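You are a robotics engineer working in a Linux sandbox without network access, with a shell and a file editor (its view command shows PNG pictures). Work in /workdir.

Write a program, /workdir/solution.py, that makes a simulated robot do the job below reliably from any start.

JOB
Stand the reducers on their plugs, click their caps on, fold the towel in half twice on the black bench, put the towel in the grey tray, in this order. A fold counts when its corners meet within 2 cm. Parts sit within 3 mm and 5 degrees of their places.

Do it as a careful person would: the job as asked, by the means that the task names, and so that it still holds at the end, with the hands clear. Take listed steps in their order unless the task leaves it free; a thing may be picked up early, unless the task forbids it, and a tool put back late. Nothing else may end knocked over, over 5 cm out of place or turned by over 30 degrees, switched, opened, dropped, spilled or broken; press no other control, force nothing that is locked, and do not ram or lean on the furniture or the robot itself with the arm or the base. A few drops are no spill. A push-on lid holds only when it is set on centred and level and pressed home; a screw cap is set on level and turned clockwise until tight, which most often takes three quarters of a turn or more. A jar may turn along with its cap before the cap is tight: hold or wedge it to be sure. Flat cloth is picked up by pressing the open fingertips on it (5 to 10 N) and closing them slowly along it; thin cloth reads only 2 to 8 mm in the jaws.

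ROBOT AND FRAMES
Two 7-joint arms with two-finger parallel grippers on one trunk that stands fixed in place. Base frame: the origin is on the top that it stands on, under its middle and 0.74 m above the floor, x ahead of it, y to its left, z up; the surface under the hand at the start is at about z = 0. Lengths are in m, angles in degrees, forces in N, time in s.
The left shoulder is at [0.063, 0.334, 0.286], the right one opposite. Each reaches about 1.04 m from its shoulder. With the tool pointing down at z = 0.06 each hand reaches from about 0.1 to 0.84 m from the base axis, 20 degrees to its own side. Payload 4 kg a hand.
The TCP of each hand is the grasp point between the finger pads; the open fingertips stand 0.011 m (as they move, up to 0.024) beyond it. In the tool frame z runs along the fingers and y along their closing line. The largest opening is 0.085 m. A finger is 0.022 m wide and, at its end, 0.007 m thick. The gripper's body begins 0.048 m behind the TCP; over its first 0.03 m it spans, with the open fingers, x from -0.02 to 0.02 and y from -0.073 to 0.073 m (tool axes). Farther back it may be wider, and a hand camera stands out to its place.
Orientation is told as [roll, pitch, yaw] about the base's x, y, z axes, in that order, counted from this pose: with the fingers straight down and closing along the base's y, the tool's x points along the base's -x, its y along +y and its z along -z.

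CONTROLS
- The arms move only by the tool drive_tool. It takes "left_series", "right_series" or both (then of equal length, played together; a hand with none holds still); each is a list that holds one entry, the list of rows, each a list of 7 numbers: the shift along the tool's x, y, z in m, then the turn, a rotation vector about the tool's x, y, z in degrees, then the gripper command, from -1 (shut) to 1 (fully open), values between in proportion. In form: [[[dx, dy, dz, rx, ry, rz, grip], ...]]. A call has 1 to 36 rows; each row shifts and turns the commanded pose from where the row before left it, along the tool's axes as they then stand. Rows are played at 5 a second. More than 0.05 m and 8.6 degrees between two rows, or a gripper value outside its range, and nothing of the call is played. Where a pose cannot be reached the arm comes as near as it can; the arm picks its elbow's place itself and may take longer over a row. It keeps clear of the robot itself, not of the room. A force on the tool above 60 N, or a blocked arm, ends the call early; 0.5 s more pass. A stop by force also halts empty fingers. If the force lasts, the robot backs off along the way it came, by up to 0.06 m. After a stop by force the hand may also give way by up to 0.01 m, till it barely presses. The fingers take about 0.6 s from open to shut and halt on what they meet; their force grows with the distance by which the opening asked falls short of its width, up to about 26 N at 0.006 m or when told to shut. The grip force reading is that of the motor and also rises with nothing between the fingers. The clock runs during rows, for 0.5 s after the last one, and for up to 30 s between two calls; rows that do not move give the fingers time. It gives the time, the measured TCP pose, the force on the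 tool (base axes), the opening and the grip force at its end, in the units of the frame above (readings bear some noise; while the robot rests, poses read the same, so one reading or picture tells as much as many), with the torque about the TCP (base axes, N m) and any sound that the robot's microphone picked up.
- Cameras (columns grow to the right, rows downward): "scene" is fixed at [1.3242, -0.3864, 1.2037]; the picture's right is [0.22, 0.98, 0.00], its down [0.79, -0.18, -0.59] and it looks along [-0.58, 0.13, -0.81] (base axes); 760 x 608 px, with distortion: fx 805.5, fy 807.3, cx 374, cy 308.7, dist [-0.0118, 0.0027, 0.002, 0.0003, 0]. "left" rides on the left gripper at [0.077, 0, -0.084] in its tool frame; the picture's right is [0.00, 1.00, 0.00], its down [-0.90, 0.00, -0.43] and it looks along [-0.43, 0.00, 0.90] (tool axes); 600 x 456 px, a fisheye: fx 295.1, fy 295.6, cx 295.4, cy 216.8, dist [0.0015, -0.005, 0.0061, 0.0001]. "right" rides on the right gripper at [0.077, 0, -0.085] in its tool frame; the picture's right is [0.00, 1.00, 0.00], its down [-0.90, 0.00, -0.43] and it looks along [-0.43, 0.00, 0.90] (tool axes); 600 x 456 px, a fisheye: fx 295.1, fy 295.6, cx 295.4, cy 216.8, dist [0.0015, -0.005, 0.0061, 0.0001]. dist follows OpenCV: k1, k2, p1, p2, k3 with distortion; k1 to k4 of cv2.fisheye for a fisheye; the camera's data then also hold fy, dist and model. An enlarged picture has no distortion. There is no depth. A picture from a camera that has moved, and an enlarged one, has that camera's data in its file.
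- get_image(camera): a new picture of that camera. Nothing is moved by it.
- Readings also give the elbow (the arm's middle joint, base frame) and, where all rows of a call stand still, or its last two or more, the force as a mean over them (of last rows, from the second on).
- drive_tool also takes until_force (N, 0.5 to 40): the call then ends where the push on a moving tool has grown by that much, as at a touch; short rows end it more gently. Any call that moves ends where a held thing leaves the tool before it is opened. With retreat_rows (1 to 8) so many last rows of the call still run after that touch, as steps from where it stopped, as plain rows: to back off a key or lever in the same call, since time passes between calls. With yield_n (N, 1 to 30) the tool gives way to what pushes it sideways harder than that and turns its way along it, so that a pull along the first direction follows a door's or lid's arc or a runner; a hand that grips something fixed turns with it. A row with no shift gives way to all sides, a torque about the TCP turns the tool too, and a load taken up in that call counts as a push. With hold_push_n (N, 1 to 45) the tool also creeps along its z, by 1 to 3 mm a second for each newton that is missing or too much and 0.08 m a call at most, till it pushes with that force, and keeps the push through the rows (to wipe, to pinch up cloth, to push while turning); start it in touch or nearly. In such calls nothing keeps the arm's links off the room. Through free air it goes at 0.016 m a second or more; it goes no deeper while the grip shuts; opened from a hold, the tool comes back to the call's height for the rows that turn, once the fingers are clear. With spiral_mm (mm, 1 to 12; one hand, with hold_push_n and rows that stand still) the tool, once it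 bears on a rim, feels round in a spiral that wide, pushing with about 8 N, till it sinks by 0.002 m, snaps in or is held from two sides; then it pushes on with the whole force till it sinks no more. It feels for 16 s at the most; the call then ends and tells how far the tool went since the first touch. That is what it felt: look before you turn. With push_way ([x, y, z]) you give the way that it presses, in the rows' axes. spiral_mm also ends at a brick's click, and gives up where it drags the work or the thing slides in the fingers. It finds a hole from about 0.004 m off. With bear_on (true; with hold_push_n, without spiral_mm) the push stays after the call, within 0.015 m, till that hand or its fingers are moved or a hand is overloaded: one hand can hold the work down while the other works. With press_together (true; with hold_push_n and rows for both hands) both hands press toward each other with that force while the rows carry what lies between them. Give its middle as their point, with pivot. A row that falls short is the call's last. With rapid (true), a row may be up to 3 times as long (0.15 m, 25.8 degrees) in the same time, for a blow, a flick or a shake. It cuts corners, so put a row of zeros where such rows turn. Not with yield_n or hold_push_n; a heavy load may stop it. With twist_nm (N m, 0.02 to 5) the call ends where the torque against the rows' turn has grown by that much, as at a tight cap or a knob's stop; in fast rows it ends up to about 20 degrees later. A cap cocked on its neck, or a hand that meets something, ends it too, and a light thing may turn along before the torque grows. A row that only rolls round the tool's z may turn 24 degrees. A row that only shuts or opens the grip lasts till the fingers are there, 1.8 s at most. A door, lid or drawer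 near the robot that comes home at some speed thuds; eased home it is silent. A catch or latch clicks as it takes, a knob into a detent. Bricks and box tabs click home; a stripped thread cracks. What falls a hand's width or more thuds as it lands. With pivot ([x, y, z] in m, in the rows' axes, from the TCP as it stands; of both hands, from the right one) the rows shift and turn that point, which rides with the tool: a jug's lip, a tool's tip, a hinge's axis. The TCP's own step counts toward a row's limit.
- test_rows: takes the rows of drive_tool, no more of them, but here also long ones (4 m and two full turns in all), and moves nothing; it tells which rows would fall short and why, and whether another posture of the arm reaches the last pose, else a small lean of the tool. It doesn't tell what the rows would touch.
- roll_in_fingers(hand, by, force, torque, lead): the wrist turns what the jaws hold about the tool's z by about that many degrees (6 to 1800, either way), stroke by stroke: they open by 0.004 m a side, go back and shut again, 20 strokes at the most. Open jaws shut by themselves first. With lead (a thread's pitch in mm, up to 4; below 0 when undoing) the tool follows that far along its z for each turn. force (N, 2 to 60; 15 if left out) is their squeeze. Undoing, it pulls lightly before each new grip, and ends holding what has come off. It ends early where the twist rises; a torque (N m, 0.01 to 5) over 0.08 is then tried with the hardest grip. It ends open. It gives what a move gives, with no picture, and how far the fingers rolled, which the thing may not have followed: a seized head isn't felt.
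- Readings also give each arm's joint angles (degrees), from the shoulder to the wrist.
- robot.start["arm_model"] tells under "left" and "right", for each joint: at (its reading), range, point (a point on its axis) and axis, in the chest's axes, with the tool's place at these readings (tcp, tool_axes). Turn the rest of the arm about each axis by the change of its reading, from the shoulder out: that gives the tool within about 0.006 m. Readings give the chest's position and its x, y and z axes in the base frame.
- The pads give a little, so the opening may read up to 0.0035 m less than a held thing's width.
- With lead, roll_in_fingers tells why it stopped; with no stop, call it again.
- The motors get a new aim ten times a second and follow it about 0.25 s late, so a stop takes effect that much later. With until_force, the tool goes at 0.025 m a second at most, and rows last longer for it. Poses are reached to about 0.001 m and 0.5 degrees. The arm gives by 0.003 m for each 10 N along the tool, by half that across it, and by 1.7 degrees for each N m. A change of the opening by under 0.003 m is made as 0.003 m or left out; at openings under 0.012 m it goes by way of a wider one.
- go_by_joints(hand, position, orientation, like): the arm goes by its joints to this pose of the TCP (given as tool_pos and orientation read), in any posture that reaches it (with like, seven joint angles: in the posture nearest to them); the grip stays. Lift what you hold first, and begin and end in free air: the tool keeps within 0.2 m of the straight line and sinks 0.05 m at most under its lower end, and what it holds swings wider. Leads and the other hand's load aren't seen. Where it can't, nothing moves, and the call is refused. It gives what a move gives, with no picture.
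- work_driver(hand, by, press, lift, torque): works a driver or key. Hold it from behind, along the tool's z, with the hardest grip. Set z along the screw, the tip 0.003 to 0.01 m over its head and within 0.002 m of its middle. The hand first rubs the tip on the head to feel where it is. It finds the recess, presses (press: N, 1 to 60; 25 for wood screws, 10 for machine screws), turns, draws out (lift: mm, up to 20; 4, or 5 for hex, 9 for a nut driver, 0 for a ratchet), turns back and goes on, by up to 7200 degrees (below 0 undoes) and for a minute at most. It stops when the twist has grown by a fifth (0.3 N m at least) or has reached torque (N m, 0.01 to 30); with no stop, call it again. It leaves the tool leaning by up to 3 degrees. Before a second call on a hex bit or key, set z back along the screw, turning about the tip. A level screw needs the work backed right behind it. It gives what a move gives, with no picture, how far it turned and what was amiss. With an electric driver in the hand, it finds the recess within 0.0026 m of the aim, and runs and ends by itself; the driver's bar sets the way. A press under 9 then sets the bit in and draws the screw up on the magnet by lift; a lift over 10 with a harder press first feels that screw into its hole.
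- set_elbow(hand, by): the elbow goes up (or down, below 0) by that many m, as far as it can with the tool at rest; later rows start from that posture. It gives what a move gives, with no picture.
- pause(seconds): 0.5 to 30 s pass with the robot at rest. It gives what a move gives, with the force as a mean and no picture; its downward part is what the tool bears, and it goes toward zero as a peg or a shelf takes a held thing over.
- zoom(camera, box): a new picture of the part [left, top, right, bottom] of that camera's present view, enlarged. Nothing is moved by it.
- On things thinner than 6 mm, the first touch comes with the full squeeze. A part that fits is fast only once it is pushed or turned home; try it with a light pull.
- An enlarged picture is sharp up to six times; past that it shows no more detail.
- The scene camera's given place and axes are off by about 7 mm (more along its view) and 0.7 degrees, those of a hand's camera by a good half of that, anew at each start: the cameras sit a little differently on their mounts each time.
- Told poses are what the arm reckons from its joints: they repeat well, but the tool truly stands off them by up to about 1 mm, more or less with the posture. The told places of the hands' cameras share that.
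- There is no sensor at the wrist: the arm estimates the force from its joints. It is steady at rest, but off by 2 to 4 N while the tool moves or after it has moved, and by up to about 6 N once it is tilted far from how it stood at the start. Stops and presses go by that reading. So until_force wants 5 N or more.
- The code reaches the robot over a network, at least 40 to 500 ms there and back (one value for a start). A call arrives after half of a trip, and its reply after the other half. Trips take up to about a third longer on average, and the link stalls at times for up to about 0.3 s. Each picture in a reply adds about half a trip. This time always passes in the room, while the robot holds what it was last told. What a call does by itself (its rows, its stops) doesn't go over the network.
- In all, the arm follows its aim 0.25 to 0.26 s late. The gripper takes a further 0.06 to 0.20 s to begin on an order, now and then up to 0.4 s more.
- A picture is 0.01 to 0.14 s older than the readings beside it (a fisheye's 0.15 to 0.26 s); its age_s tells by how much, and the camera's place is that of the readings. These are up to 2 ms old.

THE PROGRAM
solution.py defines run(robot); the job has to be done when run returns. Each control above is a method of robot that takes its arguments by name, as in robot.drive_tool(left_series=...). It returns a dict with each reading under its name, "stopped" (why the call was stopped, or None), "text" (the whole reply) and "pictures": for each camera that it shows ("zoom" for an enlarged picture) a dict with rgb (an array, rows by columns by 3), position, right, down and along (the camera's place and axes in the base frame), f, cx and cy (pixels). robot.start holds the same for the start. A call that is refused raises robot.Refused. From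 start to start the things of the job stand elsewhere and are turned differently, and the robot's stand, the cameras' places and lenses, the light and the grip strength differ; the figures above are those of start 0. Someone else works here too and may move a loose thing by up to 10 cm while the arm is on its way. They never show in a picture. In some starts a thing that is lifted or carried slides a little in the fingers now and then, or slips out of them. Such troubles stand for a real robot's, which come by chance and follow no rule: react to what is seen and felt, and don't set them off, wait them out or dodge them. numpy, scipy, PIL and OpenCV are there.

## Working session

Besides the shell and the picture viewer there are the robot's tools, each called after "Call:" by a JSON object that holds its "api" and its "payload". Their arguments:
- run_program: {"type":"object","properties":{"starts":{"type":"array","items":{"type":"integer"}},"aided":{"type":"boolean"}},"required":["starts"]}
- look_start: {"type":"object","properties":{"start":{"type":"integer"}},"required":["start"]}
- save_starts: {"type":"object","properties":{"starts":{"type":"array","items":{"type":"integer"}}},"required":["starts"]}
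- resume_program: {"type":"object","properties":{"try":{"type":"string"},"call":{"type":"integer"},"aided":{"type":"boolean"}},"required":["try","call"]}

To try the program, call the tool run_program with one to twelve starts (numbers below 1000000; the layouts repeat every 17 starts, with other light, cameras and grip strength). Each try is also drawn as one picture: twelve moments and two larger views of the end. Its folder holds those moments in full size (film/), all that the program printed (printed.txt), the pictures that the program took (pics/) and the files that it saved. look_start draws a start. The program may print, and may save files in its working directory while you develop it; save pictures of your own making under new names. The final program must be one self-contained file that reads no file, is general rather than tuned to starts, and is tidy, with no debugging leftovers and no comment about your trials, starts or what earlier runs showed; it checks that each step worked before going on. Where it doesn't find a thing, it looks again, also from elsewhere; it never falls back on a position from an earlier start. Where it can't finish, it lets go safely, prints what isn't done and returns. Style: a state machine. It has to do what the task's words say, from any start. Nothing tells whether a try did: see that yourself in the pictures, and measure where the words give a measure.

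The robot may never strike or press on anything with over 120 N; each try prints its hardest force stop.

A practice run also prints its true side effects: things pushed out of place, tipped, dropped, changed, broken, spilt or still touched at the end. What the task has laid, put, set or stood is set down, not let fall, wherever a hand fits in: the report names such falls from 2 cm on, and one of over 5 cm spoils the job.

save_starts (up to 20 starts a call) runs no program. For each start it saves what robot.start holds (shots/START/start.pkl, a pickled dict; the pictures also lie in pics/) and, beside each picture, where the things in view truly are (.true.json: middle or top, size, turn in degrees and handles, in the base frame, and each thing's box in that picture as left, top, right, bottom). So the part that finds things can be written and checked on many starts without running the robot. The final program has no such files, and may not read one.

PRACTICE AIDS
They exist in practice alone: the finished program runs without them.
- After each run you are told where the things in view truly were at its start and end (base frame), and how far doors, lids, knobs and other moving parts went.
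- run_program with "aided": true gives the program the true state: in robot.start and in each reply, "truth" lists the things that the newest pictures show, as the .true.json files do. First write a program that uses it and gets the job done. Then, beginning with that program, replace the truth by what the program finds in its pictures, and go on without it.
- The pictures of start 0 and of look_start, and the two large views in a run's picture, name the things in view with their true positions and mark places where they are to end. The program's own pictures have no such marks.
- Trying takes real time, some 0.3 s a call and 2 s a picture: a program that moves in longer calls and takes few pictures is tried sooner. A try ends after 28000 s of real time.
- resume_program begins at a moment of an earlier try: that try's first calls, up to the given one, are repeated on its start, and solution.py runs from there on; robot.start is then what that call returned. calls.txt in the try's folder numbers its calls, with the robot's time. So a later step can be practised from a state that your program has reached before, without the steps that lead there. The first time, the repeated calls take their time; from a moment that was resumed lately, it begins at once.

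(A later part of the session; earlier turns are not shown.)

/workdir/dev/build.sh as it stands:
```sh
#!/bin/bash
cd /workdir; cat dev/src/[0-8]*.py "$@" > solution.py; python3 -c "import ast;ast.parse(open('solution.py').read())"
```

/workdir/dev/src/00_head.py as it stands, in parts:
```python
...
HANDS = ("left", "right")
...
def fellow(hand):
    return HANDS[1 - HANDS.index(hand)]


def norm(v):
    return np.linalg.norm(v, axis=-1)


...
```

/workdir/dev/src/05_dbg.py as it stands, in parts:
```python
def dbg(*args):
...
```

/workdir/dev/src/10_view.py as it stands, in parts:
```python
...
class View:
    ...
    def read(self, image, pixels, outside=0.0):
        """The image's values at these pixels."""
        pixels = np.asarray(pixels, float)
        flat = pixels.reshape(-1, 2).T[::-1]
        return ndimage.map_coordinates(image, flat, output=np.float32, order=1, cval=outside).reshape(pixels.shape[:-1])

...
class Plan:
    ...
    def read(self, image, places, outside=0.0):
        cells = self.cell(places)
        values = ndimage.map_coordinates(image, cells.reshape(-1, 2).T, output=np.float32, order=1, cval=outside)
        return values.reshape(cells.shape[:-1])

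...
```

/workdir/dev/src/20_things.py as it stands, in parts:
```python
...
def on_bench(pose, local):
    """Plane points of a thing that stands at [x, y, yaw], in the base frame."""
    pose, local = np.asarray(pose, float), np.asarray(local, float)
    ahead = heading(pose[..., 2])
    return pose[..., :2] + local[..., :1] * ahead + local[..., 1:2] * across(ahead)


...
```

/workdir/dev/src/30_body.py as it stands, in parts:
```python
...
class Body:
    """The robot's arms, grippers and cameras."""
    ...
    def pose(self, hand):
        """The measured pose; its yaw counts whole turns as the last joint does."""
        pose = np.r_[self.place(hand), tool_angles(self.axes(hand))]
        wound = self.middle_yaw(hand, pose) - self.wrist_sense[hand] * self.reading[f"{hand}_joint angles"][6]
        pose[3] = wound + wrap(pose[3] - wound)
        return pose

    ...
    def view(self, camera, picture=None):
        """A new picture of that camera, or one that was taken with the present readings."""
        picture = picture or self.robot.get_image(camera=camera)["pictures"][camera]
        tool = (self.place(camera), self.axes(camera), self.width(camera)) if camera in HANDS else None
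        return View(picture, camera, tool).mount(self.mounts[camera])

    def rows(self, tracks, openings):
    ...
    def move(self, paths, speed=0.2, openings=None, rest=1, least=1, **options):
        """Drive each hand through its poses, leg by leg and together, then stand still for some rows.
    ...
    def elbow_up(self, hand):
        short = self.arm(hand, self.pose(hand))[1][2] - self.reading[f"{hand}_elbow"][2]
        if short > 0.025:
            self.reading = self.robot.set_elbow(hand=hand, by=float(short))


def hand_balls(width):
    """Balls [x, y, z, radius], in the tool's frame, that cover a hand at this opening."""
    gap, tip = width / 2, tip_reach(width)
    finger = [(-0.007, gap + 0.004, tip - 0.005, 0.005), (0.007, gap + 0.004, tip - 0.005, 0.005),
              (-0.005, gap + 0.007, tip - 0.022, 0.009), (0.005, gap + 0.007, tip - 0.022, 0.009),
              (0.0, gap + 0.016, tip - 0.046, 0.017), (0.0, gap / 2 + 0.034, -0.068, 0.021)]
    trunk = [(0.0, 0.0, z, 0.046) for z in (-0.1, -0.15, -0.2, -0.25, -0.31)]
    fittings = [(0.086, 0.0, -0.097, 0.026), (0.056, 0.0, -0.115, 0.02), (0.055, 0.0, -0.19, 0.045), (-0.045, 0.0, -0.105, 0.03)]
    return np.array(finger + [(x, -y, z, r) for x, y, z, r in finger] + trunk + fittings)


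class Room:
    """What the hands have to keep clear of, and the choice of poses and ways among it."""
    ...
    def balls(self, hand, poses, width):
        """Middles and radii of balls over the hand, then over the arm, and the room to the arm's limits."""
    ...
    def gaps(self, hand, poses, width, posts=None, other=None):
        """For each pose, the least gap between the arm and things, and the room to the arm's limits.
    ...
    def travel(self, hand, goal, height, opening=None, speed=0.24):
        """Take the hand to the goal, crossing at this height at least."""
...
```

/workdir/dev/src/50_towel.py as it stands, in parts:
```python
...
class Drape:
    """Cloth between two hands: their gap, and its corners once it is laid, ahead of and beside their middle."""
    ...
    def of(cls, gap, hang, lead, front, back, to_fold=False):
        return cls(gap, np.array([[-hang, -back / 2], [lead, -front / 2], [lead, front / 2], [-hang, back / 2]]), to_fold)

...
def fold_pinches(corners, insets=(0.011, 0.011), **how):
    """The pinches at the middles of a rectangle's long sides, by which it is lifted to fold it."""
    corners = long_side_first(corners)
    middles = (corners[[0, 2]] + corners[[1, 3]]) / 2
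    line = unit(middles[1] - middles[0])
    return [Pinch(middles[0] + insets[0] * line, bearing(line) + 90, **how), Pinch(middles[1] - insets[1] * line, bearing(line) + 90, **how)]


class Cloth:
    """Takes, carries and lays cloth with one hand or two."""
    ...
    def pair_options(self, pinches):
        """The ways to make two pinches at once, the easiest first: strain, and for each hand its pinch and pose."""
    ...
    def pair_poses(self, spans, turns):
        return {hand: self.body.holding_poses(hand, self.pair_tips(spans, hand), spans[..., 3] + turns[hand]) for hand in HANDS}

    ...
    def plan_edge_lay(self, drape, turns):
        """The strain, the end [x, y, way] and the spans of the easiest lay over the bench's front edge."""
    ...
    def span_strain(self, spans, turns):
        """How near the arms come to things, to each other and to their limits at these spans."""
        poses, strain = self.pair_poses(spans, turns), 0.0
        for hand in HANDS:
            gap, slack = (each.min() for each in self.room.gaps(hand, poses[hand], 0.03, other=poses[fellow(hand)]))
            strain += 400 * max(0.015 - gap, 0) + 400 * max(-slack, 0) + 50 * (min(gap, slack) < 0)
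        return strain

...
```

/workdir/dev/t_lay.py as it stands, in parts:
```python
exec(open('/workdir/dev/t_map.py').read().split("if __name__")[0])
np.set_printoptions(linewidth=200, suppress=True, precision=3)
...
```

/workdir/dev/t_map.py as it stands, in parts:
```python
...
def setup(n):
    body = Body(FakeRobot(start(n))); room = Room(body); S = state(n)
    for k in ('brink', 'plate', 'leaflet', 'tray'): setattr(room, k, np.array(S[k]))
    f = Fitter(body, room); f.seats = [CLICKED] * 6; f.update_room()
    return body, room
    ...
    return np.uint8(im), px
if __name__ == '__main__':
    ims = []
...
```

View /workdir/view/t.png

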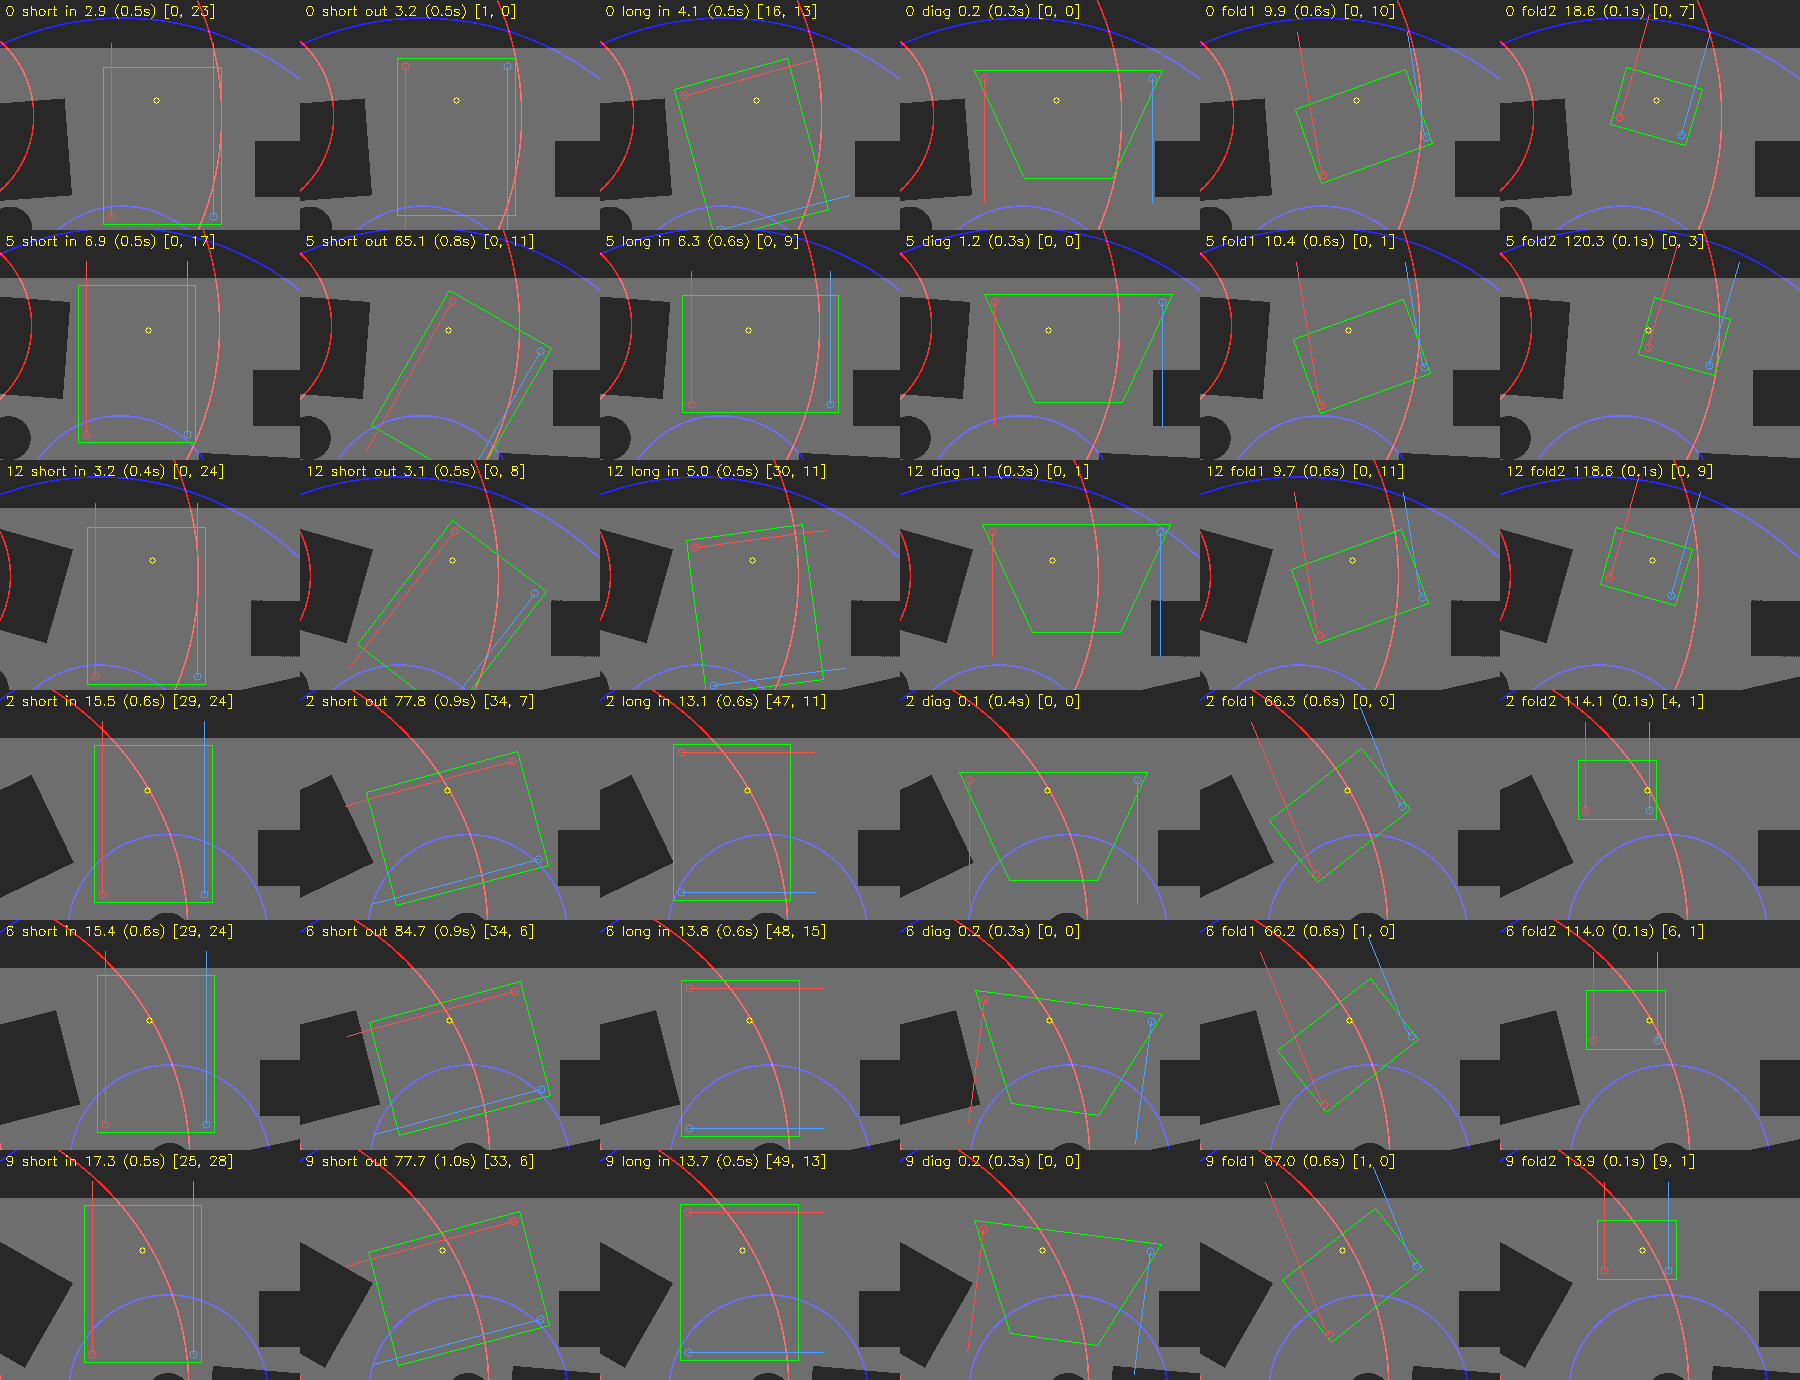

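```bash
cd /workdir && cat > dev/t_gap.py <<'E'
exec(open('/workdir/dev/t_map.py').read().split("if __name__")[0])
np.set_printoptions(linewidth=200, suppress=True, precision=3)
def worst(room, L, R, w):
    a, ra, _ = room.balls('left', L, w); b, rb, _ = room.balls('right', R, w)
    ap = norm(a[:, None] - b) - ra[:, None] - rb - 0.01
    ap[-10:, :] -= room.wariness; ap[:-10, -10:] -= room.wariness
    i, j = np.unravel_index(ap.argmin(), ap.shape); return round(ap.min(), 4), int(i), int(j)
for n in map(int, sys.argv[1:]):
    body, room = setup(n); cloth = Cloth(body, room)
    T = {'left': 180, 'right': 0}
    cost, end, spans = cloth.plan_edge_lay(Drape.of(0.16, 0.125, 0.022, 0.196, 0.196), T)
    P = cloth.pair_poses(spans, T)
    print(n, 'fold2', cost, end)
    for k in range(4): print('  ', P['left'][k], P['right'][k], worst(room, P['left'][k], P['right'][k], 0.03), [np.array(room.gaps(h, P[h][k], 0.03, other=P[fellow(h)][k])) for h in HANDS])
    d = Drape.of(0.274, 0.178, 0.018, 0.294, 0.294, True)
    cost, end, spans = cloth.plan_edge_lay(d, {'left': 0, 'right': 0})
    print('  fold1', cost, end, cloth.span_strain(spans, {'left': 0, 'right': 0}))
    for s, sh, poses in cloth.pair_options(fold_pinches(on_bench(end, d.corners), (0.01, 0.024)))[:2]:
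        print('  ', s, poses['left'], poses['right'], worst(room, poses['left'], poses['right'], 0.044), [np.array(room.gaps(h, poses[h], 0.044, other=poses[fellow(h)])) for h in HANDS])
E
python3 dev/t_gap.py 5 2
```

```text
5 fold2 120.33589990671801 [  0.445  -0.156 208.981]
   [  0.64    0.043   0.179 298.981  -0.     -0.   ] [  0.716  -0.097   0.179 118.981   0.61    3.838] (np.float64(-0.0008), 20, 20) [array([-0.001,  0.045]), array([-0.001,  0.018])]
   [  0.64    0.043   0.036 298.981  -0.     -0.   ] [  0.718  -0.097   0.036 118.981   0.      0.   ] (np.float64(-0.0), 20, 20) [array([-0.   ,  0.072]), array([-0.   ,  0.022])]
   [  0.424  -0.077   0.036 298.981  -0.     -0.   ] [  0.501  -0.217   0.036 118.981   0.      0.   ] (np.float64(0.0), 20, 20) [array([0.   , 0.029]), array([0.   , 0.069])]
   [  0.406  -0.086   0.032 298.981  -0.     -0.   ] [  0.484  -0.226   0.032 118.981   0.      0.   ] (np.float64(-0.0), 20, 20) [array([-0.   ,  0.025]), array([-0.  ,  0.06])]
  fold1 10.413315733278296 [  0.382  -0.199 244.981] 0.0
   16.871583750169098 [  0.447  -0.059   0.024 244.981   0.      0.   ] [ 0.378 -0.206  0.024 64.981  0.     0.   ] (np.float64(0.002), 20, 20) [array([0.002, 0.101]), array([0.002, 0.021])]
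   904.8866256166971 [  0.384  -0.194   0.026 424.981  36.      0.   ] [  0.447  -0.059   0.024 244.981   0.      0.   ] (np.float64(-0.097), 15, 14) [array([-0.097, -0.243]), array([-0.097,  0.071])]
2 fold2 114.07559590339454 [  0.372  -0.21  179.845]
   [  0.591  -0.13    0.179 269.845  -3.121  -3.565] [ 0.592 -0.291  0.179 89.845 -0.     0.   ] (np.float64(0.0075), 20, 20) [array([0.008, 0.018]), array([0.008, 0.143])]
   [  0.592  -0.131   0.036 269.845  -0.486  -0.555] [ 0.592 -0.291  0.036 89.845 -0.     0.   ] (np.float64(0.0011), 20, 20) [array([0.001, 0.021]), array([0.001, 0.098])]
   [  0.392  -0.13    0.036 269.845  -0.     -0.   ] [ 0.392 -0.29   0.036 89.845 -0.     0.   ] (np.float64(0.0), 20, 20) [array([0.   , 0.075]), array([0.   , 0.024])]
   [  0.372  -0.13    0.032 269.845  -0.     -0.   ] [ 0.372 -0.29   0.032 89.845  0.211 -1.443] (np.float64(-0.0004), 20, 20) [array([-0.   ,  0.071]), array([-0.   ,  0.022])]
  fold1 66.33717335710514 [  0.297  -0.315 217.845] 0.0
   122.22421166266983 [  0.418  -0.221   0.024 217.845   0.      0.   ] [ 0.293 -0.318  0.025 37.845  8.     0.   ] (np.float64(-0.0149), 20, 20) [array([-0.015,  0.064]), array([-0.015,  0.012])]
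   740.8343141006259 [  0.296  -0.316   0.026 397.845  20.      0.   ] [  0.418  -0.221   0.024 217.845   0.      0.   ] (np.float64(-0.0624), 21, 21) [array([-0.062, -0.212]), array([-0.062,  0.033])]
```

```bash
cd /workdir && cat > dev/x15.py <<'E'

def run(robot):
    body = Body(robot); room = Room(body)
    for hand in HANDS: body.elbow_up(hand)
    cloth = Cloth.__new__(Cloth); cloth.body = body; cloth.room = room; cloth.home = np.array([0.45, -0.15, 90.0])
    T = {'left': 180, 'right': 0}
    for mid, ang in (((0.45, -0.15), 110.0), ((0.4, -0.2), 70.0), ((0.4, -0.2), 45.0)):
        P = cloth.pair_poses(np.array([*mid, 0.25, ang, 0.22]), T)
        if ang == 110:
            for h in ('right', 'left'): room.travel(h, P[h], 0.25, 0.05)
        else: body.move(P)
        dbg(ang, body.pose('left'), body.pose('right'))
        for gap in np.arange(0.17, 0.08, -0.01):
            P = cloth.pair_poses(np.array([*mid, 0.25, ang, gap]), T)
            series = {f"{hand}_series": [body.rows([body.pose(hand), P[hand]], [0.05])] for hand in HANDS}
            dbg('  ', gap, room.gaps('left', P['left'], 0.05, other=P['right'])[0], robot.test_rows(**series)['text'][:200])
    body.view('scene')
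E
./dev/build.sh dev/x15.py
```

```text
(no output)
```

Call:
{"api": "run_program", "payload": {"starts": [0]}}

```text
start 0: the program ran to its end; ended at 22 s after 33 calls; force stops 0; side effects: none; picture: runs/081_start0/film.png
truly, at the start (base frame, m): large reducer middle [0.805, -0.401, 0.023], turned -83.0 degrees; large reducer middle [0.718, -0.228, 0.023], turned -55.0 degrees; large reducer middle [0.387, -0.254, 0.023], turned -158.0 degrees; small reducer middle [0.684, -0.306, 0.02], turned 96.0 degrees; small reducer middle [0.812, -0.285, 0.02], turned -21.0 degrees; small reducer middle [0.52, 0.029, 0.02], turned -91.0 degrees; red dust cap middle [0.512, -0.146, 0.006], turned -63.0 degrees; red dust cap middle [0.616, -0.102, 0.006], turned 61.0 degrees; red dust cap middle [0.555, -0.222, 0.006], turned 106.0 degrees; yellow dust cap middle [0.495, -0.305, 0.006], turned 42.0 degrees; yellow dust cap middle [0.421, 0.016, 0.006], turned 32.0 degrees; yellow dust cap middle [0.446, 0.079, 0.006], turned 170.0 degrees; towel middle [0.345, -0.087, 0.021], its own corners [[0.435, -0.16, 0.01], [0.35, -0.189, 0.001], [0.306, -0.098, 0.023], [0.37, 0.016, 0.001]], 27% lying open; black bench top [0.341, -0.225, 0.0], turned 135.0 degrees; towel tray top [0.153, 0.121, 0.004], turned 139.0 degrees; fittings leaflet middle [0.32, -0.529, 0.133], turned 127.0 degrees
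truly, at the end (base frame, m): large reducer middle [0.805, -0.401, 0.023], turned -83.0 degrees; large reducer middle [0.718, -0.228, 0.023], turned -55.0 degrees; large reducer middle [0.387, -0.254, 0.023], turned -158.0 degrees; small reducer middle [0.684, -0.306, 0.02], turned 96.0 degrees; small reducer middle [0.812, -0.285, 0.02], turned -21.0 degrees; small reducer middle [0.52, 0.029, 0.02], turned -91.0 degrees; red dust cap middle [0.512, -0.146, 0.006], turned -63.0 degrees; red dust cap middle [0.616, -0.102, 0.006], turned 61.0 degrees; red dust cap middle [0.555, -0.222, 0.006], turned 106.0 degrees; yellow dust cap middle [0.495, -0.305, 0.006], turned 42.0 degrees; yellow dust cap middle [0.421, 0.016, 0.006], turned 32.0 degrees; yellow dust cap middle [0.446, 0.079, 0.006], turned 170.0 degrees; towel middle [0.345, -0.087, 0.021], its own corners [[0.435, -0.16, 0.01], [0.35, -0.189, 0.001], [0.306, -0.098, 0.023], [0.37, 0.016, 0.001]], 27% lying open; black bench top [0.341, -0.225, 0.0], turned 135.0 degrees; towel tray top [0.153, 0.121, 0.004], turned 139.0 degrees; fittings leaflet middle [0.32, -0.529, 0.133], turned 127.0 degrees
```

```bash
cd /workdir; cat $(ls -d runs/* | tail -1)/dbg.txt | cut -c1-260
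```

```text
110.0 [0.412 -0.047 0.274 290.0 0.100 0.100] [0.488 -0.253 0.274 109.9 0.000 -0.200]
   0.170 0.010 every row is in reach
   0.160 -0.000 every row is in reach
   0.150 -0.010 every row is in reach
   0.140 -0.020 every row is in reach
   0.130 -0.030 every row is in reach
   0.120 -0.040 every row is in reach
   0.110 -0.050 every row is in reach
   0.100 -0.060 every row is in reach
   0.090 -0.070 every row is in reach
70.0 [0.438 -0.097 0.274 249.7 0.200 0.100] [0.362 -0.304 0.273 70.1 -0.200 0.000]
   0.170 0.010 every row is in reach
   0.160 -0.000 every row is in reach
   0.150 -0.010 every row is in reach
   0.140 -0.020 every row is in reach
   0.130 -0.030 every row is in reach
   0.120 -0.040 every row is in reach
   0.110 -0.050 every row is in reach
   0.100 -0.060 every row is in reach
   0.090 -0.070 every row is in reach
45.0 [0.478 -0.122 0.274 225.1 0.100 -0.400] [0.322 -0.278 0.274 45.0 0.000 -0.100]
   0.170 0.010 every row is in reach
   0.160 -0.000 every row is in reach
   0.150 -0.010 every row is in reach
   0.140 -0.020 every row is in reach
   0.130 -0.030 every row is in reach
   0.120 -0.040 every row is in reach
   0.110 -0.050 every row is in reach
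   0.100 -0.060 every row is in reach
   0.090 -0.070 left hand would fall short: row 1 (row 1: the arm would meet the other arm; short by 0.01 m and 0.0 degrees; another posture of the arm reaches the last pose)
```

```bash
cd /workdir; ls runs/081_start0/pics runs/081_start0/film; python3 - <<'E'
from PIL import Image
import glob
f=sorted(glob.glob('/workdir/runs/081_start0/pics/*scene.png'))[-1]
im=Image.open(f); print(im.size)
g=Image.open(sorted(glob.glob('/workdir/runs/081_start0/film/*.png'))[-1]); print(g.size)
W=Image.new('RGB',(1500,700)); W.paste(im.crop((200,0,650,420)).resize((750,700)),(0,0)); W.paste(g.resize((750,600)),(750,0)); W.save('/workdir/view/t.png')
E
```

```text
runs/081_start0/film:
00_0s.png
01_0s.png
02_12s.png
03_12s.png
04_12s.png
05_17s.png
06_17s.png
07_22s.png
08_22s.png
09_22s.png
10_22s.png
11_22s.png

runs/081_start0/pics:
000_left.json
000_left.png
000_right.json
000_right.png
000_scene.json
000_scene.png
035_scene.json
035_scene.png
(760, 608)
(640, 400)
```

View /workdir/view/t.png

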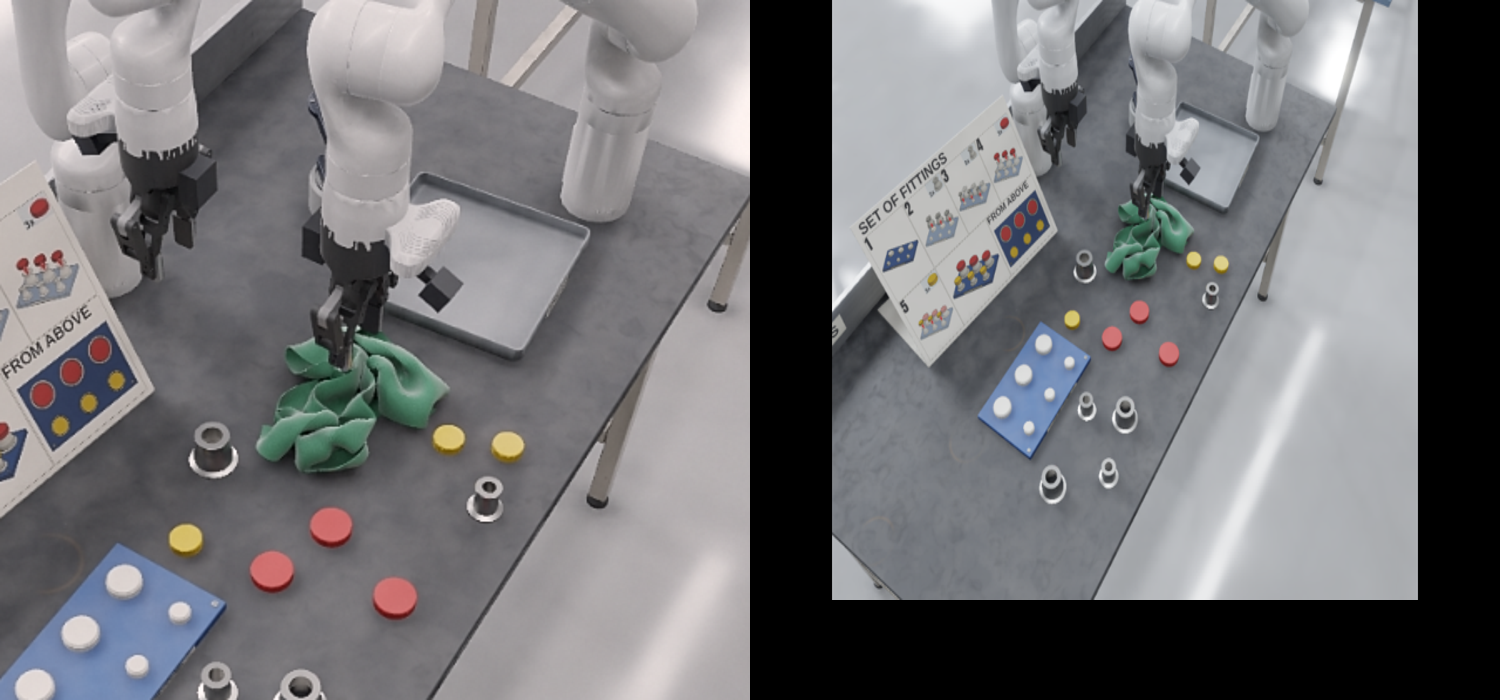

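```bash
cd /workdir && sed -i 's/(-0.045, 0.0, -0.105, 0.03)\]/(-0.038, 0.0, -0.105, 0.026)]/' dev/src/30_body.py && ./dev/build.sh && python3 dev/t_gap.py 2 | cut -c1-150 | grep -v '^   \['
```

```text
2 fold2 1.7562668470004947 [  0.372  -0.21  179.845]
  fold1 63.74887126393379 [  0.297  -0.315 217.845] 0.0
   117.04760747632712 [  0.418  -0.221   0.024 217.845   0.      0.   ] [ 0.293 -0.318  0.025 37.845  8.     0.   ] (np.float64(0.0069), 20, 20) [arra
   740.8343141006259 [  0.296  -0.316   0.026 397.845  20.      0.   ] [  0.418  -0.221   0.024 217.845   0.      0.   ] (np.float64(-0.0624), 21, 21)
```

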